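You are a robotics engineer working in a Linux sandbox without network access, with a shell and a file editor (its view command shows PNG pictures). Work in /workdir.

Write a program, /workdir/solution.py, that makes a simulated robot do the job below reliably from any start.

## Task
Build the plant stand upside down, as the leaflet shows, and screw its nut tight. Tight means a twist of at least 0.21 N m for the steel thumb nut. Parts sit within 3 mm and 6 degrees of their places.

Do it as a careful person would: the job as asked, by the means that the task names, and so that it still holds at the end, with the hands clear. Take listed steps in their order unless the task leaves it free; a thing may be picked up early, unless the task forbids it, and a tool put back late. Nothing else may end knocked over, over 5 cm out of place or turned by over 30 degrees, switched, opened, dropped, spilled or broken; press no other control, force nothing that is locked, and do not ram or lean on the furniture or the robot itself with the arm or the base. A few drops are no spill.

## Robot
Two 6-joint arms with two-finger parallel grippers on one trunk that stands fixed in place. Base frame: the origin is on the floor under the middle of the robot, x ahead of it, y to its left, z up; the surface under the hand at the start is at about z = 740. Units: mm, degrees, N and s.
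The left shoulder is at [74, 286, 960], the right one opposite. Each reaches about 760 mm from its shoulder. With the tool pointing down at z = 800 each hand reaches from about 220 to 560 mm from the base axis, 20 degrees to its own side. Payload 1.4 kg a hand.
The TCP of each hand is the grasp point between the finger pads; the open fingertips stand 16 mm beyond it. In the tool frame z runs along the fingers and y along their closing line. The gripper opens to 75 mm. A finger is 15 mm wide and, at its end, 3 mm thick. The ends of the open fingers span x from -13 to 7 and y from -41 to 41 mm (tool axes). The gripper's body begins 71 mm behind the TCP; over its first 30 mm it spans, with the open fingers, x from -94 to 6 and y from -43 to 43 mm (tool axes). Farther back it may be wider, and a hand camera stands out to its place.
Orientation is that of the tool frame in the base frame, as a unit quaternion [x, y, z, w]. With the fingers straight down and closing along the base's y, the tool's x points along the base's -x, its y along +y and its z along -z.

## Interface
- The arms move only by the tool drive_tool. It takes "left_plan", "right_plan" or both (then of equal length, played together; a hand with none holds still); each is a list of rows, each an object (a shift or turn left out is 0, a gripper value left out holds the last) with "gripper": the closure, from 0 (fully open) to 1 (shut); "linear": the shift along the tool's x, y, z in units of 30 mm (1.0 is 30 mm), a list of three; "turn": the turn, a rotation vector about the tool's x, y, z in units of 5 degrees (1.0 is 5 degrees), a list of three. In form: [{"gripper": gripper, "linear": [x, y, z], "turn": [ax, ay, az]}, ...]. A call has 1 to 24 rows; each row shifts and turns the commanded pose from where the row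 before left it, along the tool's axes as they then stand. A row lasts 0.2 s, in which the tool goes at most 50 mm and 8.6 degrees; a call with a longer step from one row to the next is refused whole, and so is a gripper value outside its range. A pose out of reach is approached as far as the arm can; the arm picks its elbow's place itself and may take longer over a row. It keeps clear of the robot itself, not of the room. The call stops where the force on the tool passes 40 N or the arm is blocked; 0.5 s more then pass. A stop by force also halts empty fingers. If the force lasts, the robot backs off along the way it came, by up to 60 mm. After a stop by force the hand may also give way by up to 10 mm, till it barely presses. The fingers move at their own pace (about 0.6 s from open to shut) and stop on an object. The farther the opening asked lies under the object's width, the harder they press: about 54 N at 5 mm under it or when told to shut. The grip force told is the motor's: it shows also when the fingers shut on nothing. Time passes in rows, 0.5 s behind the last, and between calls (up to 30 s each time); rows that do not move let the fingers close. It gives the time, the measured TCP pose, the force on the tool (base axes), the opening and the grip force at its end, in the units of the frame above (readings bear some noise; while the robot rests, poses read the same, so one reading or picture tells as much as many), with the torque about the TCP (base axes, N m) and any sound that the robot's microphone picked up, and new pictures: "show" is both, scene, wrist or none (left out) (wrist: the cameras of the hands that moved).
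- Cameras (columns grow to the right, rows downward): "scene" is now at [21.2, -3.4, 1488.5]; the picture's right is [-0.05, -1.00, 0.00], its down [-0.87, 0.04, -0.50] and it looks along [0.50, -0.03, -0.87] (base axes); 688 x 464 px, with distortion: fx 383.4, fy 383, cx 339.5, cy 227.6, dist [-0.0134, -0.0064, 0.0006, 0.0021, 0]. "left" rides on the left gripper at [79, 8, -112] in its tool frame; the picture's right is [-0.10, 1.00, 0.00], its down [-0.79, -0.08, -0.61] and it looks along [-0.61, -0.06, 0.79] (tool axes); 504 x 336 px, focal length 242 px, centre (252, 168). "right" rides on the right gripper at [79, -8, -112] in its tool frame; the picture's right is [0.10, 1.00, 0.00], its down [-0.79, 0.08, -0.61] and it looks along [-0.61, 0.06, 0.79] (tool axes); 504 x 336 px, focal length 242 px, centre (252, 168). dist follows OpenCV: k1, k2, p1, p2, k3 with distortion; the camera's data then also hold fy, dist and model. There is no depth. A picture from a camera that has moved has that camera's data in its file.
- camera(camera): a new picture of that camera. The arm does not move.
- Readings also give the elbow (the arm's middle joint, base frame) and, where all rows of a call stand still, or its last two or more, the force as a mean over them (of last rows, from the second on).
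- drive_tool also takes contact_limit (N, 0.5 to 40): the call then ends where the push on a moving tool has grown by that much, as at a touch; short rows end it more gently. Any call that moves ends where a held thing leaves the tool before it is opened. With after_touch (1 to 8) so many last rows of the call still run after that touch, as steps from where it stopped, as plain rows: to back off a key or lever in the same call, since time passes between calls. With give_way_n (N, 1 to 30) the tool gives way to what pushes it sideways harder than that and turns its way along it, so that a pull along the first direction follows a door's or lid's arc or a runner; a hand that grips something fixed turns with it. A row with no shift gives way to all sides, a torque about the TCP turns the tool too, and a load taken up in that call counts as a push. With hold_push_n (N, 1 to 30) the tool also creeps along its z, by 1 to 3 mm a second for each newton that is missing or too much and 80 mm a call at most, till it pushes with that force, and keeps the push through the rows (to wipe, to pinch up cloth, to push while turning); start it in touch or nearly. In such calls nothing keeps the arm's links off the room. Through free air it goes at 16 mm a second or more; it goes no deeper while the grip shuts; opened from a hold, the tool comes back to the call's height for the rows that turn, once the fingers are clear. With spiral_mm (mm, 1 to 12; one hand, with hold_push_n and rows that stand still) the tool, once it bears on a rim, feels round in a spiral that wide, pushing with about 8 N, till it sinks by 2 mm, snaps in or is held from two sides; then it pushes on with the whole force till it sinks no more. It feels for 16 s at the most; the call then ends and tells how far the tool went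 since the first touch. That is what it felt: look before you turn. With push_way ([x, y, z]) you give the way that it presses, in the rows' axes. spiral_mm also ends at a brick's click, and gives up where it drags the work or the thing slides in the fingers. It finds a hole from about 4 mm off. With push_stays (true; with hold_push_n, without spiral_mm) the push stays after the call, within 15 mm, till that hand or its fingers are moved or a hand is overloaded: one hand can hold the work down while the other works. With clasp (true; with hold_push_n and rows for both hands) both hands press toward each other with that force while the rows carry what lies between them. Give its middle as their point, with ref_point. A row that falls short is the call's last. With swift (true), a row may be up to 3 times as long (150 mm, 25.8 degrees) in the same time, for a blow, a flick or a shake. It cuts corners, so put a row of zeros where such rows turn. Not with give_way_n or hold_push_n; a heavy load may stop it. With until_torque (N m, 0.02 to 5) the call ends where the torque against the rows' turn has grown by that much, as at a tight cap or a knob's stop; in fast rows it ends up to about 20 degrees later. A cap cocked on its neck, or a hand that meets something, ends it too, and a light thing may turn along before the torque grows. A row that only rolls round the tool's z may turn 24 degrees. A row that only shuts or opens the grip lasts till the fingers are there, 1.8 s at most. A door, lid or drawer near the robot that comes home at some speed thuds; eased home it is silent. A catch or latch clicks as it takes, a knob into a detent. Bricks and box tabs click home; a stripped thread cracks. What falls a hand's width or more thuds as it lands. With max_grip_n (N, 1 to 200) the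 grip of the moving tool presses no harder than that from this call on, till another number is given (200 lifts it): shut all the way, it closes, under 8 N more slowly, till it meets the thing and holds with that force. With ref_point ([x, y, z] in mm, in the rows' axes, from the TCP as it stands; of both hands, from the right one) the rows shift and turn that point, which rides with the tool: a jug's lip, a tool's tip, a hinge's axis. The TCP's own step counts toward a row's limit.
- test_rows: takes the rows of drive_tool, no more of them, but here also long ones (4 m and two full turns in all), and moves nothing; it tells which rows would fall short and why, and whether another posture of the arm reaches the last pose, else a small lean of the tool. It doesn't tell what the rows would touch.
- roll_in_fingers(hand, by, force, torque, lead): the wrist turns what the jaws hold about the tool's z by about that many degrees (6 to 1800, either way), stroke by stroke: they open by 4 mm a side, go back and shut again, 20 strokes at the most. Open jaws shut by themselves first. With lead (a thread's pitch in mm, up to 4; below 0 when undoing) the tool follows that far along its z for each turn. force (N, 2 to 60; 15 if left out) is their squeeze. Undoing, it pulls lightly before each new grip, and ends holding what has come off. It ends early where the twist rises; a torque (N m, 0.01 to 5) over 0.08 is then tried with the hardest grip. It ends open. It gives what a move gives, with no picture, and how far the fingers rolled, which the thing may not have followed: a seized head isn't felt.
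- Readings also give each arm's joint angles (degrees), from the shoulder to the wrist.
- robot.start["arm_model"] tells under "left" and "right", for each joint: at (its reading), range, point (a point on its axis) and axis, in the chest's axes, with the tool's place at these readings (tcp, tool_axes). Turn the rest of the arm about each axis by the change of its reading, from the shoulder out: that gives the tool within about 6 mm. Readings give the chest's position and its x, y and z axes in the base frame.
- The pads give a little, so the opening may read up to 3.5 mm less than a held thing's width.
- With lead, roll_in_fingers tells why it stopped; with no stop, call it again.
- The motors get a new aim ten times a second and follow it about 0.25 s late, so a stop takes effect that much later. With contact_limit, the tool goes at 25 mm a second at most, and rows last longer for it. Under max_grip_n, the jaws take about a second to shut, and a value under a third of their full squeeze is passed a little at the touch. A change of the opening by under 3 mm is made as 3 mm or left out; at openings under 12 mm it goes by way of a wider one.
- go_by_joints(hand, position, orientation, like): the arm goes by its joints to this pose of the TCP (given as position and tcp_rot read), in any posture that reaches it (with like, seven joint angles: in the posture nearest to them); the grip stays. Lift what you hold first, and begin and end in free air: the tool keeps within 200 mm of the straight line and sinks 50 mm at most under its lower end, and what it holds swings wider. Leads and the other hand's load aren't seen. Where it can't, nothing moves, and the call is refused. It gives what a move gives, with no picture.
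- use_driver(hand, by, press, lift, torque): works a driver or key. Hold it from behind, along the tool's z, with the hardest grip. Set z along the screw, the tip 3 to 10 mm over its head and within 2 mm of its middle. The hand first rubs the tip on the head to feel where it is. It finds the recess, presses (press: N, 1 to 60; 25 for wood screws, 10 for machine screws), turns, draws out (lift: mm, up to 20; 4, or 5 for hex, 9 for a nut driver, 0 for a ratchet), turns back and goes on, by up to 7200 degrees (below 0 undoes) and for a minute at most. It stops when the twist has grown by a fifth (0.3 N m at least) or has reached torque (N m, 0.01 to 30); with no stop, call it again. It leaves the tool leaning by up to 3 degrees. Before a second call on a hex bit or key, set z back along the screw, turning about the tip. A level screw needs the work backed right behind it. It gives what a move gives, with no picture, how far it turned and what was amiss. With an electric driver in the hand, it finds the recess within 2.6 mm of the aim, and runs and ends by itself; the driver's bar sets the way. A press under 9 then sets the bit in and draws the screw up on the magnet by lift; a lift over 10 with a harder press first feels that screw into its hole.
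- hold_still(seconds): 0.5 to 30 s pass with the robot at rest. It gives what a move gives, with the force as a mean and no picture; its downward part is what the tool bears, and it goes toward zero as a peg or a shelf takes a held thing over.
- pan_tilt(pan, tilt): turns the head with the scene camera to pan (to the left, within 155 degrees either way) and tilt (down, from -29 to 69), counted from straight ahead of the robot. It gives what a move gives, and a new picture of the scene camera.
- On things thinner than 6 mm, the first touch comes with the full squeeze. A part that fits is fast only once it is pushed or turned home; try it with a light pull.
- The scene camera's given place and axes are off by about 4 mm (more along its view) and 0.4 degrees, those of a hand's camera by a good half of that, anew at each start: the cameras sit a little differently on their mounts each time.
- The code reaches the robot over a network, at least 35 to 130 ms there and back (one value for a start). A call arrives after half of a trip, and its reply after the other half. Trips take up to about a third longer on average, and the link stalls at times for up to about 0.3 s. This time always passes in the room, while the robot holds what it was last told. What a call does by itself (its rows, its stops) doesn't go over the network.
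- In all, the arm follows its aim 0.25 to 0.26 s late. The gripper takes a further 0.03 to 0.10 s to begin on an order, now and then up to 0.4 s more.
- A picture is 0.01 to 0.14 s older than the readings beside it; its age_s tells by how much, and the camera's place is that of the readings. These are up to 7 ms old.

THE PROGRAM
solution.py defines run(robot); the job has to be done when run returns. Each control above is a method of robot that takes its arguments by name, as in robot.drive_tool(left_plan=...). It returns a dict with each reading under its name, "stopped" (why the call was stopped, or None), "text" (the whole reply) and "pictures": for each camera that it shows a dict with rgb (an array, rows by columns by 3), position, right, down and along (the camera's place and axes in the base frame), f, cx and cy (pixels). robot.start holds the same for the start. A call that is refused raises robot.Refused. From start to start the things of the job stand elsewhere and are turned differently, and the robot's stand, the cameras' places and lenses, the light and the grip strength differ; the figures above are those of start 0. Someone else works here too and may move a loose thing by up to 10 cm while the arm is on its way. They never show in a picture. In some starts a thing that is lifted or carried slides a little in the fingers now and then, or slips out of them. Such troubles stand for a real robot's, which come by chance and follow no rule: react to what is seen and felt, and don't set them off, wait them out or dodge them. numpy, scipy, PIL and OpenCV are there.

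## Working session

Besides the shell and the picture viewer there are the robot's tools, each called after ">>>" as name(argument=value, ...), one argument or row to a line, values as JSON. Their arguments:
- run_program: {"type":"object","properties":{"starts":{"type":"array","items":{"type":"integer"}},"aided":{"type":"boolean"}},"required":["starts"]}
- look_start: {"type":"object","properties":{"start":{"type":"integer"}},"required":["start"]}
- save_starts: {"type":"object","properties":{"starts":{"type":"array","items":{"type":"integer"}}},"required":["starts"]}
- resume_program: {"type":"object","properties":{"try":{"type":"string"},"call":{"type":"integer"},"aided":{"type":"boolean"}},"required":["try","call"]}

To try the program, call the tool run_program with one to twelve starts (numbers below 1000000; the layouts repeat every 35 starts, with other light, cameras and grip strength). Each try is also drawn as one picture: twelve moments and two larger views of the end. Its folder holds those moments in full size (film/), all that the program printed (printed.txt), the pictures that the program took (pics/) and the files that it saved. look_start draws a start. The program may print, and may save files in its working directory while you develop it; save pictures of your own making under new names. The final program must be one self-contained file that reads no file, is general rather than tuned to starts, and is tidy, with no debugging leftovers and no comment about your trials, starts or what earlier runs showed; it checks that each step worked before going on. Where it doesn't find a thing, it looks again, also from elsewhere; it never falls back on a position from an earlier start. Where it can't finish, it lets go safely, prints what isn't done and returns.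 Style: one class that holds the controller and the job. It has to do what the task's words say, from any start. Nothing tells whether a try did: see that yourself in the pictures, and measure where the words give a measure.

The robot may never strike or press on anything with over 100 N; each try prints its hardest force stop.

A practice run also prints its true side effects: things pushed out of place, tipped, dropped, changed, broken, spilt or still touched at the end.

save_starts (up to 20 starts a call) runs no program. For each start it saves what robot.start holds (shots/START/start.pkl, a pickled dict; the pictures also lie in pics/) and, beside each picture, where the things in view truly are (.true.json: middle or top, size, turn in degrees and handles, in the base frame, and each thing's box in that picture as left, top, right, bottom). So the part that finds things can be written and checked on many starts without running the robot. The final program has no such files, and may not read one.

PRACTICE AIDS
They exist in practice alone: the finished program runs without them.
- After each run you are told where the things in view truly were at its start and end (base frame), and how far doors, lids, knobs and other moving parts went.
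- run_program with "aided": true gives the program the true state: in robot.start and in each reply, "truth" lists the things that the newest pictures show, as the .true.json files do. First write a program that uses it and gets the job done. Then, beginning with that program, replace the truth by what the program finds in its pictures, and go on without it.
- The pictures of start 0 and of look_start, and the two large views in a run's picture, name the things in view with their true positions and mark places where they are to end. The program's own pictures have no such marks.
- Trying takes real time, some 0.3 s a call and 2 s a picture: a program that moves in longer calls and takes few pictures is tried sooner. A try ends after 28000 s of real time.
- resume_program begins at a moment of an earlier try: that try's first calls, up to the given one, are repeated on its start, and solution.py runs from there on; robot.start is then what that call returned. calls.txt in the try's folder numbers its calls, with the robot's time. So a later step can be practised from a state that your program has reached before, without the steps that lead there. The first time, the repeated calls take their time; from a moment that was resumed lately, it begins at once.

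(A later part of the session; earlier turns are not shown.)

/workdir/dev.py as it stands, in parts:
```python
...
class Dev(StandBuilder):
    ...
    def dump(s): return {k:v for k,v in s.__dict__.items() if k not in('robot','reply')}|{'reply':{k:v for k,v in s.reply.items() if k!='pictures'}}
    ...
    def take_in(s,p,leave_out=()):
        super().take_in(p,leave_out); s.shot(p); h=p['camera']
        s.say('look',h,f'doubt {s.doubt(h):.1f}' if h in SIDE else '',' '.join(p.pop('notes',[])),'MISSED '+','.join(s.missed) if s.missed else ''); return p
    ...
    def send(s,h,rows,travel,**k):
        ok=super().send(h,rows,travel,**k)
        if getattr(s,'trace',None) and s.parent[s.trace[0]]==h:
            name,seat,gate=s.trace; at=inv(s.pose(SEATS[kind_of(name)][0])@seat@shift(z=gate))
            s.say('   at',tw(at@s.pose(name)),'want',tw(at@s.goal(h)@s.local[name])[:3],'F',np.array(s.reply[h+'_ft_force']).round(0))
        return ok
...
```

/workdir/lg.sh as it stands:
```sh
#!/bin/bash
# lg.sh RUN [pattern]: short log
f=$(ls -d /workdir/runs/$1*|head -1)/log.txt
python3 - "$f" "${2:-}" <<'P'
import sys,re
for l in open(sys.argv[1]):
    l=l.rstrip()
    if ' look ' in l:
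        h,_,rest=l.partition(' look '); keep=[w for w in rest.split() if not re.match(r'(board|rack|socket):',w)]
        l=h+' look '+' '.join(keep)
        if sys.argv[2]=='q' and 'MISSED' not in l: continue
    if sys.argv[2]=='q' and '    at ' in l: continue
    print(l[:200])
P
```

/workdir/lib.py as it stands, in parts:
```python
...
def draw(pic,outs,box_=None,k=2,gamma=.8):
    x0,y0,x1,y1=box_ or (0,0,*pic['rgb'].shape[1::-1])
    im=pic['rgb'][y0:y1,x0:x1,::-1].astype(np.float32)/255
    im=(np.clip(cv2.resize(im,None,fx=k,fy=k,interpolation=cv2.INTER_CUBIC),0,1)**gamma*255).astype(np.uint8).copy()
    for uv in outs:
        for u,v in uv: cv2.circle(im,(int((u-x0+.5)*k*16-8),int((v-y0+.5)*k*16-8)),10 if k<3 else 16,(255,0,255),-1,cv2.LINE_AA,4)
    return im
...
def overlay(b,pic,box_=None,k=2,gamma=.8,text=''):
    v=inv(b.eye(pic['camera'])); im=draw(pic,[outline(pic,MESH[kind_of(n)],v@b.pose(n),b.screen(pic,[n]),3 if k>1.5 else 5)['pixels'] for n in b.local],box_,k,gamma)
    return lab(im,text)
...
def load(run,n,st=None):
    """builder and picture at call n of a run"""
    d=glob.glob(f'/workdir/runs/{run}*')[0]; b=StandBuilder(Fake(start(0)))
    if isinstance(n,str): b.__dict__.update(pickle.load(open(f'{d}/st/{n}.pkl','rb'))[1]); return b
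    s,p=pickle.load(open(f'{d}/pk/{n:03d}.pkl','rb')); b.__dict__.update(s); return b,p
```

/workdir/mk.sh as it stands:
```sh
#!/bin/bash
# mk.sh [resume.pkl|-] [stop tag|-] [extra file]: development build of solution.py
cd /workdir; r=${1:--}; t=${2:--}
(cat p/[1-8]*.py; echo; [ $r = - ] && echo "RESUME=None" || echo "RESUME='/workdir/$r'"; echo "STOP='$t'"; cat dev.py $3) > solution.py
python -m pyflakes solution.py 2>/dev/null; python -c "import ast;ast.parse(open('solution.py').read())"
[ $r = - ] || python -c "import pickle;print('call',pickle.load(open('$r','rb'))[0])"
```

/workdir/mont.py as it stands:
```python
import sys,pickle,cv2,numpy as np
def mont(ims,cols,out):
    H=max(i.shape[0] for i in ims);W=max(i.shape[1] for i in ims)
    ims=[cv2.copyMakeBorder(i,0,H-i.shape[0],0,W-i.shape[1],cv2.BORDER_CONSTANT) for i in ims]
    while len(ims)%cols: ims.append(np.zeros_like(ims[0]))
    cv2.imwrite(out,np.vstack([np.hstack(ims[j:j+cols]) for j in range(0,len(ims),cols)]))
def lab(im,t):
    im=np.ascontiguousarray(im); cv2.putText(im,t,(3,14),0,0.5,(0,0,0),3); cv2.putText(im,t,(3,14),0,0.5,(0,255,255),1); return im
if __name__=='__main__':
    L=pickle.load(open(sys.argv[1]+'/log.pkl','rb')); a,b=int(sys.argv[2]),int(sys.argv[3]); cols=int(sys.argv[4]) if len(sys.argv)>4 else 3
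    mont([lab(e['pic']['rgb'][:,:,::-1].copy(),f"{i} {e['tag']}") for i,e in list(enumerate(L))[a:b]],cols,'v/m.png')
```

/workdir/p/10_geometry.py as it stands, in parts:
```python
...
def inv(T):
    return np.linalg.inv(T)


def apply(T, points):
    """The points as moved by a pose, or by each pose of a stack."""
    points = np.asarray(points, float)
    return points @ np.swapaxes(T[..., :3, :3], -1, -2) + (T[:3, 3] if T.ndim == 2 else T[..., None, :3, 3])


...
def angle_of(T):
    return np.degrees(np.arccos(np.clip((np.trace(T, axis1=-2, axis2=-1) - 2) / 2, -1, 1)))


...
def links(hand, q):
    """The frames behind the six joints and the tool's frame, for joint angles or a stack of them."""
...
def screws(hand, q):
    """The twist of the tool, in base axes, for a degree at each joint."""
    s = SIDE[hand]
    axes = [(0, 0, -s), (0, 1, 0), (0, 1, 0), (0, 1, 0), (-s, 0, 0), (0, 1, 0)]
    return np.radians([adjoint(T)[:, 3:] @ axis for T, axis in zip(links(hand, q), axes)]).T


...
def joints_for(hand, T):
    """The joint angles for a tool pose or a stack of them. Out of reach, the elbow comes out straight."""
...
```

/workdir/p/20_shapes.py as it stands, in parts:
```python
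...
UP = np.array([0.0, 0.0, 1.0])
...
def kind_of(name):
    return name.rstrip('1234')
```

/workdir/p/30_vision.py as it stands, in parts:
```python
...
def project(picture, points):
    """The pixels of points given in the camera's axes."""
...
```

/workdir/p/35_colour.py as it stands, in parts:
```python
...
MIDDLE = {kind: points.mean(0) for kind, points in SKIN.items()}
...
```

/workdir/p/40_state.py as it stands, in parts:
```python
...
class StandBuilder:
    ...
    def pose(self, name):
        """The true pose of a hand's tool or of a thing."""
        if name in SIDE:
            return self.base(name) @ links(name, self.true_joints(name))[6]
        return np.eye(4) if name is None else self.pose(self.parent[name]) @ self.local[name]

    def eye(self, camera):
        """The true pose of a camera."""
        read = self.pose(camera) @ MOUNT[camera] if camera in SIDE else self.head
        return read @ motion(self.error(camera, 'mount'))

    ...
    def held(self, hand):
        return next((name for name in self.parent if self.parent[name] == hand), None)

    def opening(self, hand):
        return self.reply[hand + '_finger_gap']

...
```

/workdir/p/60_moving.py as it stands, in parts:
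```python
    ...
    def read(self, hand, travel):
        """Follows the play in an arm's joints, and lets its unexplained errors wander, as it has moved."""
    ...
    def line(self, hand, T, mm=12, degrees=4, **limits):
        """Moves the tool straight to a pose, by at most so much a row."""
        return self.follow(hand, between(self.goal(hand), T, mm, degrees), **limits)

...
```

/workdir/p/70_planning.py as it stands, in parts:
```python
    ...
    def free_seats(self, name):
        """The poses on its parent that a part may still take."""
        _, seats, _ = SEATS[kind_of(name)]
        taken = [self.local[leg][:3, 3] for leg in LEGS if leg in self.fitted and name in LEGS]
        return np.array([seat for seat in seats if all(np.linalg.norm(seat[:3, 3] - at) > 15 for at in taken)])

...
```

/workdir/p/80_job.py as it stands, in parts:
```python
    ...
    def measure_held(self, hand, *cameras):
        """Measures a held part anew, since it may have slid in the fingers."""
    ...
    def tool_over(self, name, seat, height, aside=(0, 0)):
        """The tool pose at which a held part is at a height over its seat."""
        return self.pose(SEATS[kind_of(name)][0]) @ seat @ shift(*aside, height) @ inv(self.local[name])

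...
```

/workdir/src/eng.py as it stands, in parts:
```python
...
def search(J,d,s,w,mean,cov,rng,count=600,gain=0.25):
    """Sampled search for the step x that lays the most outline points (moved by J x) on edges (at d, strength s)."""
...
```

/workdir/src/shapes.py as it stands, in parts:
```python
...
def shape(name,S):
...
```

```bash
cd /workdir; ./lg.sh 014 | cut -c1-170 | head -150
```

```text
[59 104s] look left doubt 0.7 nut:0.38/45/16 MISSED nut,board
[59 104s] find pillar True [485.8 342.2 774.6] yaw -135 tilt 93 pillar:0.78/371/0
[59 104s] take pillar left lean 60 [ -5.    0.  100.4]
[62 114s] look left doubt 0.8 pillar:0.82/298/1 MISSED nut
[64 116s] look left doubt 0.7 pillar:0.82/346/1 MISSED nut
[66 118s]  took True gap 47.7 [-0.3  0.   1.4 -0.   0.2 -0. ]
[68 120s] look left doubt 0.8 pillar:0.82/342/1 nut:0.28/16/1 MISSED nut
[68 120s] MARK pillar_held
[71 128s] look left doubt 1.5 pillar:0.79/345/0 MISSED nut
[72 132s] MARK pillar_gate155
[73 133s]    at [-2.9  0.4  1.5  0.4  0.3 -0.4] want [ 0. -0.  4.] F [ 2. -4. -0.]
[74 133s] look left doubt 1.5 pillar:0.78/345/0 MISSED nut
[75 133s] look right doubt 0.6 top:0.68/239/1 cleat:0.80/194/4 pillar:0.69/286/12 plate:0.82/61/0 MISSED nut
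[76 134s]    at [-2.2 -1.8  3.1  0.1  0.2 -0.5] want [0.  0.1 2. ] F [ 6. -8.  2.]
[77 135s]    at [-1.4 -1.1  2.3 -0.   0.  -0.3] want [0.  0.1 2. ] F [ 4. -6. -1.]
[78 136s]    at [-1.5 -1.1  1.8  0.   0.1 -0.3] want [0.  0.1 2. ] F [-0. -1. -1.]
[79 136s]    at [-1.3 -0.9  1.4 -0.1  0.1  0. ] want [0.  0.1 2. ] F [ 1. -1. -1.]
[80 137s]    at [-1.  -0.6  1.6 -0.1  0.  -0. ] want [0.  0.1 2. ] F [-1.  1. -2.]
[81 138s]    at [-0.9 -0.8  3.4 -0.1  0.   0.1] want [0. 0. 2.] F [-2.  2. -2.]
[82 140s]    at [ 0.2 -0.4 -1.   0.  -0.2 -0.1] want [ 0.   0.1 -5. ] F [ 1. -4.  3.]
[83 142s]    at [ 0.  -0.3 -1.  -0.  -0.2 -0.1] want [ 0.5  0.1 -5. ] F [ 1. -4.  3.]
[84 145s]    at [ 0.4 -0.1 -1.2  0.1 -0.3 -0.2] want [ 1.   0.1 -5. ] F [-0. -1.  2.]
[85 147s]    at [-0.2  0.6 -6.1  0.1 -0.1  0. ] want [ 1.5  0.1 -5. ] F [ 0. -1.  0.]
[85 147s] enter pillar True
[86 152s]    at [   9.3   -5.3 -121.2   -1.2   -2.2    0.7] want [   0.2    0.5 -135.2] F [ 2. -5.  2.]
[87 158s] MARK pillar_gate16
[88 158s]    at [ 9.1 -5.2 17.3 -1.3 -2.2  0.8] want [0. 0. 4.] F [-1.  2.  1.]
[89 158s] look left doubt 1.3 pillar:0.71/376/8 MISSED nut
[90 158s] look right doubt 0.4 top:0.26/199/12 cleat:0.51/111/32 pillar:0.73/251/21 leg1:0.44/152/21 leg2:0.52/19/7 plate:0.82/64/0 nut:0.38/21/2 MISSED nut,top
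[91 160s]    at [ 0.8 -5.3  3.3 -0.8  0.1 -0.4] want [0.2 0.5 1.9] F [ 1. -2.  1.]
[92 160s]    at [ 1.6 -5.2  3.1 -0.9 -0.3 -0.4] want [0.  0.1 2. ] F [ 1. -3.  1.]
[93 161s]    at [ 0.9 -4.   2.6 -0.6 -0.2 -0.4] want [0.  0.1 2. ] F [ 3. -4. -1.]
[94 162s]    at [ 0.9 -3.8  2.3 -0.6 -0.3 -0.5] want [0.  0.1 2. ] F [ 1. -1.  1.]
[95 163s]    at [-0.5 -1.8  1.4 -0.1 -0.1 -0.1] want [0.  0.1 2. ] F [ 1.  0. -0.]
[96 163s]    at [-0.4 -1.7  1.6 -0.1 -0.1 -0.1] want [0.  0.1 2. ] F [ 2. -3. -0.]
[97 165s]    at [-0.6 -1.4 -0.7 -0.3 -0.3 -0.1] want [ 0.   0.1 -5. ] F [ 0. -2.  2.]
[98 168s]    at [-0.7 -1.2 -2.4 -0.2 -0.2 -0.1] want [ 0.5  0.1 -5. ] F [-2.  1.  0.]
[99 170s]    at [-0.9 -0.9 -2.9 -0.1 -0.  -0.1] want [ 1.   0.1 -5. ] F [-1. -1.  1.]
[99 170s] enter pillar True
[100 172s]    at [ 0.5 -0.5 -3.6 -0.3 -0.7  0.2] want [  0.1   0.1 -18. ] F [-2. -2.  6.]
[103 174s] look left doubt 0.6 top:0.66/44/1 pillar:0.82/266/15 leg1:0.72/33/10 MISSED nut
[104 174s] look right doubt 0.4 top:0.47/212/17 cleat:0.86/120/15 pillar:0.77/247/1 leg1:0.45/155/8 leg2:0.62/19/2 plate:0.81/65/0 nut:0.40/21/1 MISSED nut
[104 174s] MARK pillar_done
[104 174s] take leg1 right lean 30 [23.   0.  31.4]
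[109 189s] look right doubt 0.4 top:0.52/227/10 cleat:0.78/127/3 pillar:0.77/189/17 leg1:0.76/216/7 leg2:0.68/171/3 leg3:0.57/203/10 leg4:0.59/86/6 plate:0.78/12/1 MISSED
[111 190s] look right doubt 0.4 top:0.47/213/2 cleat:0.80/106/2 pillar:0.82/140/3 leg1:0.80/193/3 leg2:0.62/155/2 leg3:0.58/203/4 leg4:0.83/43/2 MISSED nut
[115 195s]  took True gap 13.3 [ 0.2  0.   0.4  0.   0.1 -0. ]
[117 197s] look right doubt 0.4 top:0.58/215/2 cleat:0.82/111/2 pillar:0.78/168/1 leg1:0.69/147/4 leg2:0.66/231/2 leg3:0.61/215/1 leg4:0.73/59/0 MISSED nut
[117 197s] MARK leg1_held
[119 201s] look right doubt 0.6 top:0.69/28/2 pillar:0.83/107/3 leg1:0.75/145/0 plate:0.80/61/0 MISSED nut
[121 207s] MARK leg1_gate40
[122 208s]    at [-0.4 -0.4  2.6 -0.3  0.3  0.3] want [ 0.1 -0.   4. ] F [9. 7. 2.]
[123 208s] look right doubt 0.5 top:0.53/51/3 pillar:0.82/165/1 leg1:0.74/124/0 plate:0.81/81/1 MISSED nut
[124 208s] look left doubt 0.4 top:0.60/265/8 cleat:0.93/104/6 pillar:0.83/309/1 leg1:0.67/168/55 leg2:0.63/81/3 leg3:0.74/42/0 plate:0.87/17/0 MISSED leg1,nut
[125 209s]    at [-0.  -0.6 -0.4 -0.1  0.4  0. ] want [ 0.2 -0.1  2.1] F [11.  9.  4.]
[126 210s]    at [-0.6 -0.3 -1.4 -0.2  0.4 -0. ] want [ 0. -0.  2.] F [-0. -0. -1.]
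[127 211s]    at [-0.4  0.5  0.7 -0.1  0.2  0. ] want [ 0. -0.  2.] F [11.  9.  3.]
[128 212s]    at [-0.7 -0.1  2.5  0.2 -0.3  0. ] want [ 0. -0.  2.] F [8. 6. 1.]
[129 212s]    at [-0.8  0.8  5.3  0.3 -0.4  0. ] want [ 0. -0.  2.] F [-4. -5. -2.]
[130 213s]    at [ 0.1  1.3  4.8  0.3 -0.4  0.2] want [ 0. -0.  2.] F [-7. -6. -4.]
[131 215s]    at [ 1.   1.6 -0.5  0.3 -0.5  0. ] want [ 0.1 -0.  -5. ] F [2. 0. 1.]
[132 217s]    at [ 1.6  1.9 -0.5  0.2 -0.4  0.1] want [ 0.5 -0.  -5. ] F [3. 3. 2.]
[133 220s]    at [ 2.   1.6 -0.9  0.3 -0.5  0. ] want [ 1.1 -0.  -5. ] F [-1. -1.  1.]
[134 223s]    at [ 2.6  1.9 -0.6  0.2 -0.5  0.1] want [ 1.6 -0.  -5. ] F [2. 1. 0.]
[135 225s]    at [ 2.9  1.4 -1.   0.1 -0.3  0.2] want [ 2.1 -0.  -5. ] F [-10.  -8.  -4.]
[136 226s]    at [ 1.3  0.7  7.5  0.  -0.1  0.2] want [ 0. -0.  4.] F [-6. -5. -3.]
[137 226s] look right doubt 0.5 top:0.50/34/1 pillar:0.81/129/13 leg1:0.67/104/4 plate:0.79/59/0 MISSED nut
[138 226s] look left doubt 0.4 top:0.60/265/1 cleat:0.92/104/3 pillar:0.82/314/1 leg1:0.64/182/13 leg2:0.60/81/1 leg3:0.67/42/0 plate:0.88/17/0 MISSED nut
[139 227s]    at [ 2.7  1.  -0.1  0.1 -0.2 -0. ] want [ 0. -0.  2.] F [3. 3. 2.]
[140 228s]    at [1.2 0.1 0.2 0.  0.  0. ] want [ 0. -0.  2.] F [3. 3. 1.]
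[141 229s]    at [-0.  -0.7 -1.2 -0.1  0.3  0.1] want [ 0. -0.  2.] F [ 1.  1. -1.]
[142 230s]    at [-0.3 -1.  -0.9 -0.2  0.4  0.1] want [ 0. -0.  2.] F [-2. -1. -2.]
[143 230s]    at [-0.  -0.6  0.6 -0.   0.3 -0.3] want [ 0. -0.  2.] F [7. 7. 2.]
[144 231s]    at [-0.3 -1.   0.8 -0.1  0.3 -0.4] want [ 0. -0.  2.] F [-2. -1. -1.]
[145 233s]    at [-0.1 -0.4 -0.4  0.3 -0.4 -0.3] want [ 0. -0. -5.] F [-7. -6. -2.]
[146 235s]    at [ 0.6 -0.  -0.   0.3 -0.5 -0.2] want [ 0.7 -0.  -5. ] F [4. 4. 4.]
[147 238s]    at [ 0.  -0.8  0.   0.2 -0.6  0.1] want [ 1.2 -0.  -5. ] F [0. 1. 1.]
[148 240s]    at [ 0.5 -0.   0.9  0.4 -0.6  0.1] want [ 1.7 -0.  -5. ] F [5. 4. 2.]
[149 243s]    at [ 1.3  0.4 -0.2  0.3 -0.5  0.1] want [ 2.2 -0.  -5. ] F [-6. -4. -2.]
[150 244s]    at [-0.8 -0.6 11.1  0.2 -0.4  0.1] want [ 0. -0.  4.] F [-3. -3. -3.]
[151 244s] look right doubt 0.5 top:0.64/33/0 pillar:0.83/140/5 leg1:0.71/105/3 plate:0.77/61/0 MISSED nut
[152 244s] look left doubt 0.4 top:0.60/267/4 cleat:0.92/104/6 pillar:0.81/317/1 leg1:0.59/183/25 leg2:0.64/81/2 leg3:0.72/42/1 plate:0.90/18/0 MISSED nut
[153 245s]    at [-1.8 -0.7  2.3 -0.2  0.   0.3] want [ 0.  -0.1  2.1] F [-13.  -9.  -4.]
[154 246s]    at [-0.6  0.7  2.3 -0.   0.  -0.1] want [ 0. -0.  2.] F [-10.  -8.  -4.]
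[155 247s]    at [-0.5  0.5  2.8  0.   0.  -0.1] want [ 0. -0.  2.] F [-0.  0. -0.]
[156 248s]    at [-0.4  0.5  2.7  0.   0.  -0.1] want [ 0. -0.  2.] F [-2. -0. -1.]
[157 248s]    at [-0.1  0.8  2.8  0.1 -0.  -0.1] want [ 0. -0.  2.] F [0. 1. 0.]
[158 249s]    at [-0.1 -0.5  0.2 -0.1  0.1 -0. ] want [ 0. -0.  2.] F [3. 2. 1.]
[159 251s]    at [ 0.7  0.1 -0.2  0.2 -0.4 -0.1] want [ 0. -0. -5.] F [2. 2. 2.]
[160 253s]    at [ 1.3  0.7  0.1  0.3 -0.4  0.1] want [ 0.9 -0.  -5. ] F [7. 6. 2.]
[161 256s]    at [ 2.3  1.6 -0.1  0.6 -0.7  0.2] want [ 1.4 -0.  -5. ] F [6. 4. 2.]
[162 259s]    at [ 3.2  1.3 -0.5  0.6 -0.6  0.2] want [ 1.9 -0.  -5. ] F [-4. -3. -1.]
[163 261s]    at [ 3.7  1.2 -0.6  0.4 -0.3  0.1] want [ 2.4 -0.  -5. ] F [-8. -7. -3.]
[164 262s]    at [ 2.7  0.5  7.7  0.4 -0.4  0.1] want [ 0. -0.  4.] F [10.  8.  3.]
[165 262s] look right doubt 0.5 top:0.53/32/0 pillar:0.77/135/10 leg1:0.64/117/17 plate:0.79/59/0 MISSED nut
[166 262s] look left doubt 0.4 top:0.60/266/1 cleat:0.91/105/12 pillar:0.81/317/1 leg1:0.64/181/55 leg2:0.62/81/1 leg3:0.72/43/0 plate:0.89/17/0 MISSED leg1,nut
[167 263s]    at [-0.2 -0.2 -4.3 -0.6  0.6 -0. ] want [ 0.1 -0.   2.1] F [7. 5. 1.]
[168 264s]    at [-0.4  0.2  0.3 -0.  -0.  -0.1] want [ 0. -0.  2.] F [6. 4. 1.]
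[169 265s]    at [-0.8 -0.7  1.4 -0.2 -0.   0.3] want [ 0. -0.  2.] F [-4. -4. -2.]
[170 266s]    at [-0.5 -0.1  3.3 -0.1 -0.1  0.1] want [ 0. -0.  2.] F [-1. -1. -1.]
[171 267s]    at [ 0.1 -0.   4.4 -0.  -0.3  0.1] want [ 0. -0.  2.] F [4. 4. 0.]
[172 267s]    at [ 0.4  0.3  3.3 -0.1 -0.2  0.1] want [ 0. -0.  2.] F [-0. -0.  0.]
[173 269s]    at [-0.9 -0.1 -7.8 -0.2  0.   0.1] want [ 0. -0. -5.] F [-5. -6. -2.]
[173 269s] enter leg1 True
[174 272s]    at [  1.1   0.4 -22.7   0.3  -1.4   0.4] want [  0.1   0.  -41.7] F [1. 0. 8.]
[177 274s] look right doubt 0.5 top:0.72/59/2 pillar:0.81/232/47 leg1:0.86/99/2 plate:0.81/79/1 MISSED nut,pillar
[178 274s] look left doubt 0.4 top:0.59/265/12 cleat:0.93/102/2 pillar:0.80/323/1 leg1:0.69/175/62 leg2:0.61/82/1 leg3:0.73/43/0 plate:0.89/19/0 MISSED leg1,nut
[178 274s] MARK leg1_done
[178 274s] take leg2 right lean 30 [23.   0.  31.4]
[182 284s] look right doubt 0.4 top:0.49/154/1 cleat:0.84/71/10 pillar:0.86/39/2 leg1:0.74/54/85 leg2:0.74/170/3 leg3:0.67/184/1 leg4:0.58/204/6 MISSED leg1,nut
[184 285s] look right doubt 0.3 top:0.53/139/2 cleat:0.88/66/4 leg1:0.44/15/7 leg2:0.80/198/2 leg3:0.60/160/1 leg4:0.60/202/5 MISSED nut
[190 291s]  took True gap 13.3 [ 0.3 -0.   0.8 -0.   0.3  0. ]
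[192 293s] look right doubt 0.3 top:0.51/151/1 cleat:0.88/69/3 leg1:0.77/39/67 leg2:0.65/149/3 leg3:0.64/228/1 leg4:0.61/214/1 MISSED leg1,nut
[192 293s] MARK leg2_held
[195 301s] look right doubt 0.5 top:0.77/32/2 pillar:0.78/96/23 leg1:0.50/137/34 leg2:0.54/173/3 plate:0.79/87/0 nut:0.37/28/2 MISSED nut
[195 301s] TRAVEL FAILED left [407.1 -25.5 926.2]
[195 301s] MARK leg2_gate40
[196 303s]    at [-0.6  0.1 -0.4  0.2  0.7 -0.2] want [ 0.1 -0.   4. ] F [2. 2. 0.]
[197 303s] look right doubt 0.4 top:0.70/43/0 pillar:0.86/167/7 leg1:0.49/221/7 leg2:0.64/161/4 plate:0.83/46/0 nut:0.36/28/2 MISSED nut
[198 304s]    at [-1.1  0.   2.5 -0.2 -0.1  0.1] want [ 0.1 -0.   2. ] F [6. 4. 2.]
[199 305s]    at [ 0.2 -1.4  5.4 -0.3 -0.2  0.1] want [0. 0. 2.] F [-11.  -7.  -3.]
[200 306s]    at [ 0.9 -2.2  4.7 -0.5 -0.4  0. ] want [0. 0. 2.] F [3. 2. 2.]
[201 306s]    at [ 0.5 -1.   4.4 -0.3 -0.4 -0.2] want [0. 0. 2.] F [-1.  0.  0.]
[202 307s]    at [ 0.5 -1.4  4.3 -0.4 -0.4 -0.2] want [0. 0. 2.] F [0. 1. 1.]
[203 308s]    at [ 0.4 -0.8  4.3 -0.2 -0.4 -0.1] want [0. 0. 2.] F [1. 1. 1.]
[204 310s]    at [ 0.5 -1.2  3.9 -0.6 -0.6 -0.1] want [ 0. -0. -5.] F [3. 1. 5.]
[205 312s]    at [ 0.8 -0.9  3.7 -0.7 -0.6 -0.1] want [ 0.5 -0.  -5. ] F [-0. -1.  3.]
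[206 315s]    at [ 1.4 -1.   3.6 -0.6 -0.7 -0.1] want [ 1. -0. -5.] F [ 0. -1.  4.]
[207 317s]    at [ 1.8 -0.6  3.5 -0.6 -0.6 -0.1] want [ 1.5 -0.  -5. ] F [-8. -7. -1.]
[208 320s]    at [ 2.1 -1.   4.2 -0.7 -0.6 -0.2] want [ 2. -0. -5.] F [7. 4. 6.]
[209 321s]    at [-2.7  3.   6.8  0.3  0.3  0.1] want [0. 0. 4.] F [-1.  0. -1.]
[210 321s] look right doubt 0.5 top:0.65/37/1 pillar:0.87/151/3 leg1:0.52/208/4 leg2:0.58/140/1 plate:0.82/40/1 nut:0.37/28/1 MISSED nut
[211 322s]    at [-1.   1.1  3.2  0.3  0.3 -0.2] want [0.1 0.  2. ] F [-5. -4.  0.]
[212 322s]    at [-0.8  1.1  3.6  0.2  0.2 -0.1] want [0. 0. 2.] F [2. 2. 4.]
[213 323s]    at [-0.7  1.1  3.5  0.2  0.2 -0.1] want [0. 0. 2.] F [2. 2. 4.]
[214 324s]    at [-0.6  0.9  3.2  0.3 -0.2 -0. ] want [0. 0. 2.] F [-4. -2.  1.]
[215 325s]    at [-0.7  0.6  3.5  0.3 -0.2 -0. ] want [0. 0. 2.] F [2. 1. 5.]
[216 326s]    at [-0.6  0.5  3.4 -0.1 -0.5 -0.2] want [0. 0. 2.] F [3. 3. 5.]
[217 327s]    at [ 0.   0.   3.  -0.1 -0.5  0.1] want [ 0.  0. -5.] F [2. 1. 7.]
[218 330s]    at [ 0.5  0.3  2.8 -0.2 -0.6 -0.2] want [ 0.7  0.  -5. ] F [-2. -2.  5.]
[219 332s]    at [ 1.   0.3  2.9 -0.1 -0.4 -0.4] want [ 1.2  0.  -5. ] F [-2. -3.  4.]
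[220 335s]    at [ 1.5 -0.6  0.5 -0.2  0.2 -0.3] want [ 1.7  0.  -5. ] F [ 0. -1.  5.]
[221 338s]    at [ 1.7 -0.4  0.4 -0.5 -0.1 -0.1] want [ 2.2  0.  -5. ] F [1. 0. 5.]
[222 338s]    at [ 1.7 -1.1  3.  -0.6 -0.   0.1] want [0. 0. 4.] F [-6. -5. -2.]
[223 338s] look right doubt 0.5 top:0.65/36/0 pillar:0.84/147/8 leg1:0.53/219/7 leg2:0.64/136/3 plate:0.84/33/0 nut:0.37/28/2 MISSED nut
[224 339s]    at [ 0.1 -1.6  4.5 -0.6  0.3 -0.1] want [0.2 0.1 1.9] F [5. 2. 6.]
[225 340s]    at [-0.9 -2.5  3.7 -0.5 -0.1 -0.1] want [0. 0. 2.] F [-11.  -7.  -0.]
[226 341s]    at [-0.3 -2.4  4.2 -0.5 -0.1 -0.2] want [0. 0. 2.] F [2. 1. 6.]
[227 342s]    at [-0.3 -2.   3.9 -0.5 -0.2 -0.2] want [0. 0. 2.] F [-3. -2.  3.]
[228 342s]    at [-0.3 -2.2  3.9 -0.6 -0.2 -0.2] want [0. 0. 2.] F [ 0. -1.  6.]
```

View /workdir/runs/014_start43/film.png

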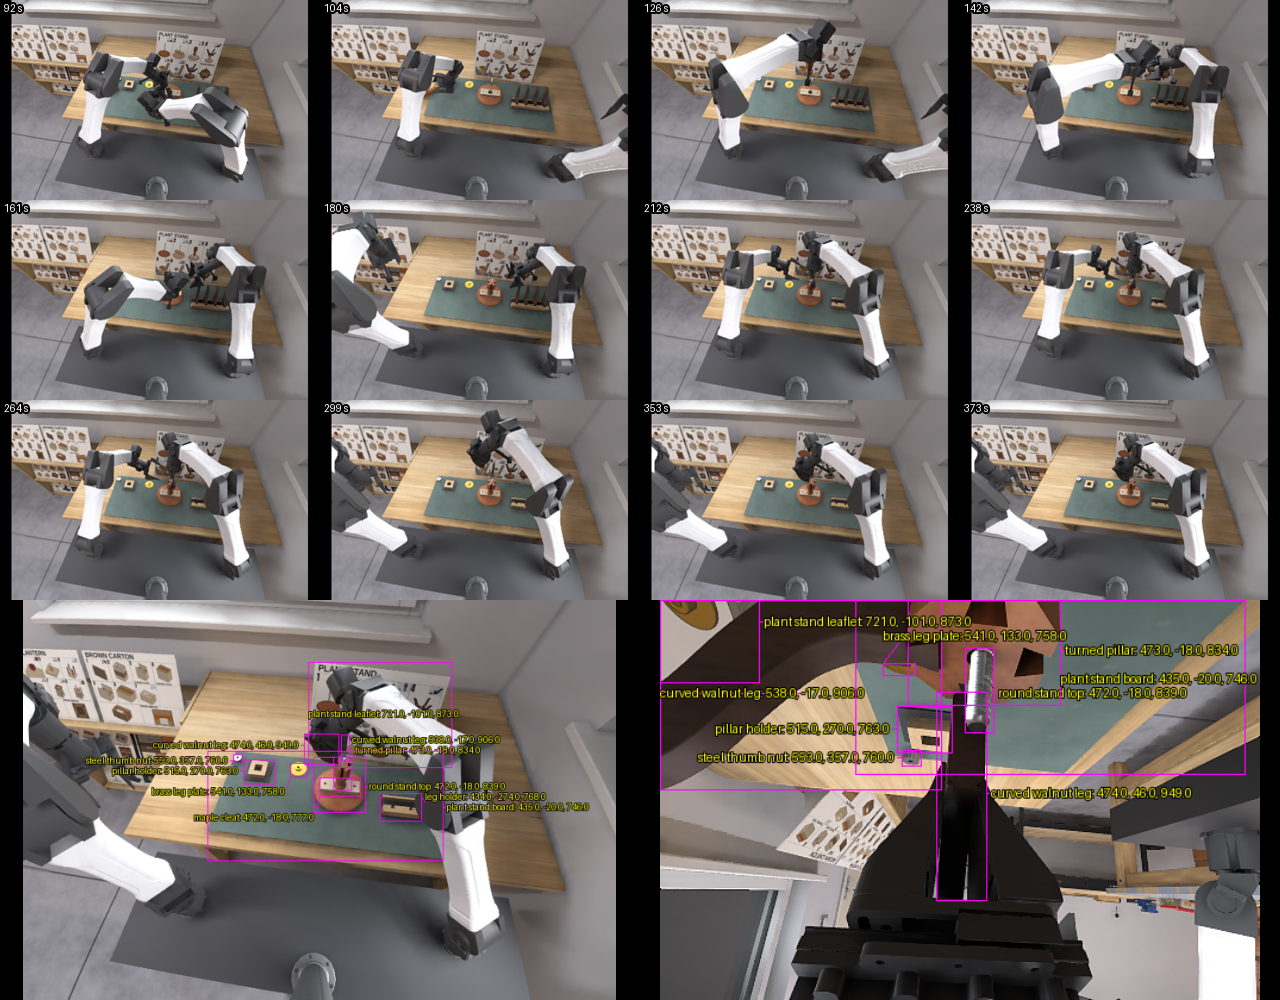

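```bash
cd /workdir; head -c 600 runs/014_start43/calls.txt; echo; tail -n 2 runs/014_start43/calls.txt | cut -c1-300; wc -l runs/014_start43/calls.txt; ls runs/014_start43/st; python - <<'EOF'
s=open('dev.py').read()
s=s.replace("""        ok=super().send(h,rows,travel,**k)
""","""        aim=s.aim[h]; ok=super().send(h,rows,travel,**k); r=s.reply
        with open('sends.pkl','ab') as f: pickle.dump(dict(n=s.robot.n,hand=h,aim=aim,ok=ok,k=k,q=s.joints[h],want=s.wanted[h],way=s.way[h],F=r[h+'_ft_force'],M=r[h+'_ft_torque'],held=s.held(h),clock=r['clock'],gap=s.opening(h)),f)
""")
open('dev.py','w').write(s)
EOF
cat > x1.py <<'EOF'
def MAIN(b):
    name='leg1'; hand='right'; gate=39.8
    seat=min(b.free_seats(name),key=lambda s:angle_of(inv(b.pose('pillar')@s)@b.pose(name)))
    b.trace=(name,seat,gate)
    b.line(hand,b.tool_over(name,seat,gate+8)); b.measure_held(hand,hand,'left')
    b.line(hand,b.tool_over(name,seat,gate+5,(-2.5,2.5)))
    b.line(hand,b.tool_over(name,seat,gate+5,(-2.5,2.5)))
    for d in (3,8,14,20,10,0,-6):
        b.line(hand,b.tool_over(name,seat,gate-d,(-2.5,2.5)),mm=2,free=False)
        b.send(hand,[{}]*5,np.zeros(6))
    b.line(hand,b.tool_over(name,seat,gate+8)); b.measure_held(hand,hand,'left')
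    b.line(hand,b.tool_over(name,seat,gate+3,(1,1)))
    b.line(hand,b.tool_over(name,seat,gate+2,(1,1)))
    way=b.pose(hand)[:3,:3].T@-UP
    b.send(hand,[{}]*3,np.zeros(6),hold_push_n=8,spiral_mm=4,push_way=list(way))
    b.measure_held(hand,hand,'left')
    b.send(hand,[{}]*3,np.zeros(6))
EOF
./mk.sh runs/014_start43/st/leg1_gate40.pkl - x1.py
```

```text
1 2.9 s drive_tool
2 5.9 s drive_tool
3 7.0 s pan_tilt
4 12.2 s drive_tool
5 12.2 s camera
6 16.0 s drive_tool
7 16.1 s camera
8 20.4 s drive_tool
9 20.5 s camera
10 24.1 s drive_tool
11 26.5 s drive_tool
12 26.6 s camera
13 29.7 s drive_tool
14 29.8 s camera
15 34.7 s drive_tool
16 34.8 s camera
17 39.2 s drive_tool
18 42.8 s drive_tool
19 42.9 s camera
20 46.6 s drive_tool
21 49.6 s drive_tool
22 49.7 s camera
23 51.1 s drive_tool
24 51.1 s camera
25 52.4 s drive_tool
26 53.2 s drive_tool
27 54.1 s drive_tool
28 54.9 s drive_tool
29 55.7 s drive_tool
30 57.0 s drive_tool
31 59.0 s drive_tool
246 370.4 s drive_tool
247 373.0 s drive_tool
247 runs/014_start43/calls.txt
leg1_done.pkl
leg1_gate40.pkl
leg1_held.pkl
leg2_gate40.pkl
leg2_held.pkl
pillar_done.pkl
pillar_gate155.pkl
pillar_gate16.pkl
pillar_held.pkl
call 121
```

>>> resume_program(
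  try="014_start43",
  call=121,
)

```text
start 43: the program ran to its end; ended at 247 s after 28 calls; force stops 0; side effects: stand leg1 is still touched; picture: runs/015_start43/film.png
truly, at the start (base frame, mm): round stand top middle [475.0, -20.0, 839.0], turned -90.0 degrees; maple cleat middle [331.0, 53.0, 761.0], turned -68.0 degrees; turned pillar middle [444.0, 390.0, 769.0], turned 45.0 degrees; curved walnut leg middle [459.0, -190.0, 810.0], turned 0.0 degrees; curved walnut leg middle [459.0, -246.0, 810.0], turned 0.0 degrees; curved walnut leg middle [459.0, -302.0, 810.0], turned 0.0 degrees; curved walnut leg middle [459.0, -358.0, 810.0], turned 0.0 degrees; brass leg plate middle [541.0, 133.0, 758.0], turned 80.0 degrees; steel thumb nut middle [553.0, 357.0, 760.0], turned 43.0 degrees; leg holder middle [434.0, -274.0, 768.0], turned -90.0 degrees; plant stand board middle [435.0, -20.0, 746.0], turned -90.0 degrees; pillar holder middle [515.0, 270.0, 763.0], turned -90.0 degrees; plant stand leaflet middle [721.0, -101.0, 873.0], turned -93.0 degrees
truly, at the end (base frame, mm): round stand top middle [472.0, -19.0, 839.0], turned -89.0 degrees; maple cleat middle [472.0, -19.0, 777.0], turned -89.0 degrees; turned pillar middle [472.0, -19.0, 833.0], turned 179.0 degrees; curved walnut leg middle [546.0, -22.0, 931.0], turned -2.0 degrees; curved walnut leg middle [459.0, -246.0, 810.0], turned 0.0 degrees; curved walnut leg middle [459.0, -302.0, 810.0], turned 0.0 degrees; curved walnut leg middle [459.0, -358.0, 810.0], turned 0.0 degrees; brass leg plate middle [541.0, 133.0, 758.0], turned 80.0 degrees; steel thumb nut middle [553.0, 357.0, 760.0], turned 43.0 degrees; plant stand board middle [435.0, -20.0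, 746.0], turned -90.0 degrees; plant stand leaflet middle [721.0, -101.0, 873.0], turned -93.0 degrees; pillar holder middle [515.0, 270.0, 763.0], turned -90.0 degrees; leg holder middle [434.0, -274.0, 768.0], turned -90.0 degrees
fitted ['cleat', 'pillar'] real 78s cpu 2s
```

```bash
cd /workdir; export OMP_NUM_THREADS=1 OPENBLAS_NUM_THREADS=1; cut -c1-420 runs/015_start43/log.txt | sed 's/board:[^ ]* //; s/rack:[^ ]* //; s/socket:[^ ]* //'; cat > k1.py <<'EOF'
from lib import *
def sends(run):
    f=open(glob.glob(f'/workdir/runs/{run}*')[0]+'/sends.pkl','rb'); out=[]
    while True:
        try: out.append(pickle.load(f))
        except EOFError: return out
if __name__=='__main__':
  for s in sends(sys.argv[1]):
    h=s['hand']; qa=joints_for(h,s['aim']); q=s['q']; T=links(h,q)[6]
    J=screws(h,q)*57.2958; F=np.array(s['F']); M=np.array(s['M'])*1000+np.cross(T[:3,3],F)
    print(s['n'],'e',qa-q,'tau',J.T@np.r_[F,M]/1000,'F',F)
EOF
python k1.py 015
```

```text
[122 208s]    at [-1.4 -2.2  2.3 -0.4  0.5  0. ] want [ 0.1 -0.   8. ] F [4. 3. 2.]
[123 208s] look right doubt 0.5 top:0.56/55/10 pillar:0.82/173/4 leg1:0.70/115/1 plate:0.80/84/1 MISSED nut
[124 208s] look left doubt 0.4 top:0.60/265/6 cleat:0.93/104/6 pillar:0.84/306/0 leg1:0.68/168/49 leg2:0.65/81/3 leg3:0.72/42/0 plate:0.93/17/0 MISSED leg1,nut
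[125 209s]    at [-2.4  2.2  4.2 -0.2  0.3  0.2] want [-2.3  2.4  5.1] F [11.  8.  2.]
[126 210s]    at [-3.1  3.6  3.9 -0.1  0.2  0.2] want [-2.5  2.5  5. ] F [-4. -4. -3.]
[127 211s]    at [-1.9  4.7 -0.4  0.3 -0.2 -0.1] want [-2.4  2.5 -3. ] F [4. 3. 2.]
[128 213s]    at [-1.8  4.7 -0.5  0.2 -0.2 -0.1] want [-2.4  2.4 -3. ] F [1. 1. 0.]
[129 214s]    at [-1.6  4.9 -0.9  0.6 -0.7 -0.1] want [-2.4  2.5 -8. ] F [-2. -2.  1.]
[130 216s]    at [-1.6  4.9 -0.7  0.6 -0.7 -0.1] want [-2.4  2.5 -8. ] F [0. 0. 1.]
[131 217s]    at [-0.9  4.9 -1.1  0.7 -0.9 -0.2] want [ -2.5   2.5 -14. ] F [3. 3. 6.]
[132 219s]    at [-0.9  4.9 -0.9  0.7 -1.  -0.2] want [ -2.4   2.5 -14. ] F [4. 3. 4.]
[133 220s]    at [-0.5  5.1 -1.3  1.  -1.5 -0.2] want [ -2.5   2.5 -20. ] F [2. 2. 7.]
[134 222s]    at [-0.5  5.2 -1.3  1.1 -1.5 -0.1] want [ -2.4   2.5 -20. ] F [3. 2. 5.]
[135 224s]    at [-1.3  5.4 -0.8  0.7 -1.1 -0.1] want [ -2.5   2.5 -10. ] F [-10.  -9.  -3.]
[136 225s]    at [-1.2  5.5 -0.5  0.7 -1.1 -0.1] want [ -2.4   2.5 -10. ] F [-3. -2.  0.]
[137 227s]    at [-3.2  3.7  2.4  0.3 -0.4 -0. ] want [-2.5  2.5  0. ] F [-0.  0. -1.]
[138 228s]    at [-2.8  3.7  2.5  0.3 -0.5 -0. ] want [-2.4  2.5  0. ] F [-3. -2. -2.]
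[139 230s]    at [-2.8  3.8  8.6  0.3 -0.5 -0.1] want [-2.5  2.5  6. ] F [-3. -3. -1.]
[140 231s]    at [-2.8  3.8  8.7  0.3 -0.5 -0.1] want [-2.5  2.5  6. ] F [-3. -3. -2.]
[141 232s]    at [-0.9  0.7  8.9  0.2 -0.5 -0.2] want [ 0. -0.  8.] F [-4. -3. -1.]
[142 232s] look right doubt 0.4 top:0.49/33/1 pillar:0.80/140/15 leg1:0.69/103/7 plate:0.80/57/2 MISSED nut
[143 232s] look left doubt 0.4 top:0.60/265/1 cleat:0.91/104/3 pillar:0.82/317/2 leg1:0.61/182/34 leg2:0.65/81/2 leg3:0.72/42/0 plate:0.90/19/0 MISSED nut
[144 233s]    at [ 3.3  0.5  4.7  0.3 -0.3 -0. ] want [1.1 0.9 3. ] F [-5. -3. -3.]
[145 234s]    at [ 2.6  0.3  3.1  0.2 -0.  -0.3] want [1. 1. 2.] F [-1. -1.  0.]
   [146] drive_tool: the right tool went since the first touch: [4.7, 0.0, -9.3] | stopped in row 3 (right hand): it sank and bears again, or is held from two sides; the commanded pose is now the measured one
[146 245s]    at [ 4.2  3.3 -9.1  1.8  4.   0.5] want [ 4.7  2.5 -9.1] F [-0.  0.  1.]
[147 245s] look right doubt 0.6 top:0.33/59/1 pillar:0.25/177/19 leg1:0.55/102/10 plate:0.77/83/65 MISSED top,plate,nut,pillar
[148 245s] look left doubt 0.4 top:0.59/265/9 cleat:0.90/104/13 pillar:0.76/312/19 leg1:0.41/153/37 leg2:0.63/81/2 leg3:0.73/42/2 plate:0.87/17/0 MISSED leg1,nut
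[149 247s]    at [-1.5  2.8 -2.6  2.7 14.9  0.8] want [-1.   1.9 -2.4] F [ 1. -0.  1.]
[149 247s] END ['cleat', 'pillar']
122 e [ 0.03  0.62 -1.68  0.58 -0.18  0.14] tau [ 0.46 -1.02 -1.51 -1.24 -0.09  0.12] F [3.8 3.4 1.9]
125 e [ 0.3  -0.34 -0.27 -0.33  0.37  0.34] tau [ 0.45 -0.87 -2.99 -3.05 -0.21  0.3 ] F [10.8  7.9  1.5]
126 e [ 0.17 -0.5  -0.12 -0.35  0.34  0.34] tau [-0.47  1.55  1.97  1.43  0.07 -0.17] F [-3.9 -3.6 -2.8]
127 e [ 0.12 -0.58  0.63 -0.73  0.36  0.03] tau [ 0.17 -1.3  -1.76 -1.26 -0.05  0.08] F [4.2 3.  2.5]
128 e [ 0.08 -0.71  0.84 -0.89  0.25  0.01] tau [ 0.28 -0.04 -0.34 -0.36 -0.13  0.02] F [1.2 1.3 0.1]
129 e [ 0.12  0.21  0.17 -0.42  0.29  0.03] tau [-0.37 -0.3   0.31  0.59  0.06 -0.17] F [-1.5 -2.   0.9]
130 e [ 0.12  0.2   0.2  -0.45  0.29  0.03] tau [ 0.02 -0.66 -0.48 -0.13  0.   -0.05] F [0.4 0.2 1.4]
131 e [ 0.1   0.22  1.42 -1.51  0.1  -0.04] tau [ 0.32 -3.06 -2.61 -1.08 -0.07  0.02] F [3.1 2.6 6.4]
132 e [ 0.11  0.23  1.43 -1.54  0.11 -0.03] tau [-0.04 -1.91 -2.07 -1.19  0.02  0.09] F [4.1 2.6 3.9]
133 e [ 0.19  1.03  1.18 -1.42  0.09  0.05] tau [ 0.04 -3.35 -2.62 -0.93  0.03  0.04] F [2.4 1.6 6.9]
134 e [ 0.16  1.11  1.03 -1.27  0.19  0.12] tau [ 0.14 -2.5  -2.31 -1.1  -0.06  0.04] F [3.3 2.3 5.1]
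135 e [-0.02  0.7  -0.49  0.2   0.04 -0.01] tau [-1.22  1.8   3.75  3.26  0.31 -0.52] F [-9.8 -9.4 -3. ]
136 e [ 0.03  0.68 -0.38  0.14  0.06  0.04] tau [ 0.34  0.07  0.75  0.85 -0.13 -0.1 ] F [-3.3 -1.5  0.1]
137 e [ 0.25  0.71 -1.41  0.59  0.17  0.06] tau [ 0.12  0.39  0.3   0.11 -0.06  0.08] F [-0.5  0.1 -0.8]
138 e [ 0.14  0.72 -1.45  0.69  0.08  0.11] tau [-0.26  0.85  1.18  0.86  0.07 -0.07] F [-2.6 -2.2 -1.6]
139 e [ 0.03  0.69 -1.36  0.61  0.01  0.01] tau [-0.45  0.77  1.34  1.13  0.16 -0.15] F [-3.3 -3.1 -1.4]
140 e [ 0.03  0.68 -1.32  0.58  0.01  0.01] tau [-0.56  0.85  1.27  1.    0.14 -0.13] F [-2.7 -3.  -1.6]
141 e [-0.23  0.89 -2.07  1.01 -0.25 -0.36] tau [-0.22  0.79  1.38  1.18  0.09 -0.14] F [-3.7 -2.8 -1.4]
144 e [ 0.07  0.68 -1.45  0.92 -0.02  0.26] tau [-0.12  1.42  1.94  1.51  0.03 -0.15] F [-4.9 -3.3 -2.6]
145 e [ 0.07  0.42 -0.63  0.29 -0.01  0.02] tau [-0.04 -0.11  0.13  0.22  0.02 -0.04] F [-0.9 -0.7  0.2]
146 e [ 1.43 -4.93  6.76 -4.    4.11  0.69] tau [ 0.18 -0.33 -0.17  0.02 -0.06 -0.01] F [-0.1  0.3  0.8]
149 e [ 0.03  0.08 -0.19  0.17  0.11  0.01] tau [-0.39 -0.5  -0.36 -0.11  0.12 -0.04] F [ 0.9 -0.3  1.1]
```

```bash
cd /workdir; export OMP_NUM_THREADS=1 OPENBLAS_NUM_THREADS=1
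cat > zo.py <<'EOF'
# zo.py run n name k [size] ...: raw crop and overlay side by side around a thing
from lib import *
ims=[]; run=sys.argv[1]
for a in sys.argv[4:]:
    n,name,*pt=a.split(':'); b,p=load(run,int(n)); k=float(sys.argv[2]); size=int(sys.argv[3])
    if 'camera' not in p: continue
    b.take_in(p); v=inv(b.eye(p['camera']))
    c=project(p,apply(v@b.pose(name),[float(x) for x in pt[0].split(',')] if pt else MIDDLE[kind_of(name)]))
    H,W=p['rgb'].shape[:2]; x0=int(np.clip(c[0]-size/2,0,W-size)); y0=int(np.clip(c[1]-size/2,0,H-size)); bx=(x0,y0,x0+size,y0+size)
    ims+=[lab(draw(p,[],bx,k,.55),a),overlay(b,p,bx,k,.55)]
mont(ims,4 if len(ims)>4 or size*k<330 else 2,'v/m.png')
EOF
python zo.py 014 4 150 124:leg1:20,0,25 123:leg1:0,0,10
```

```text
(no output)
```

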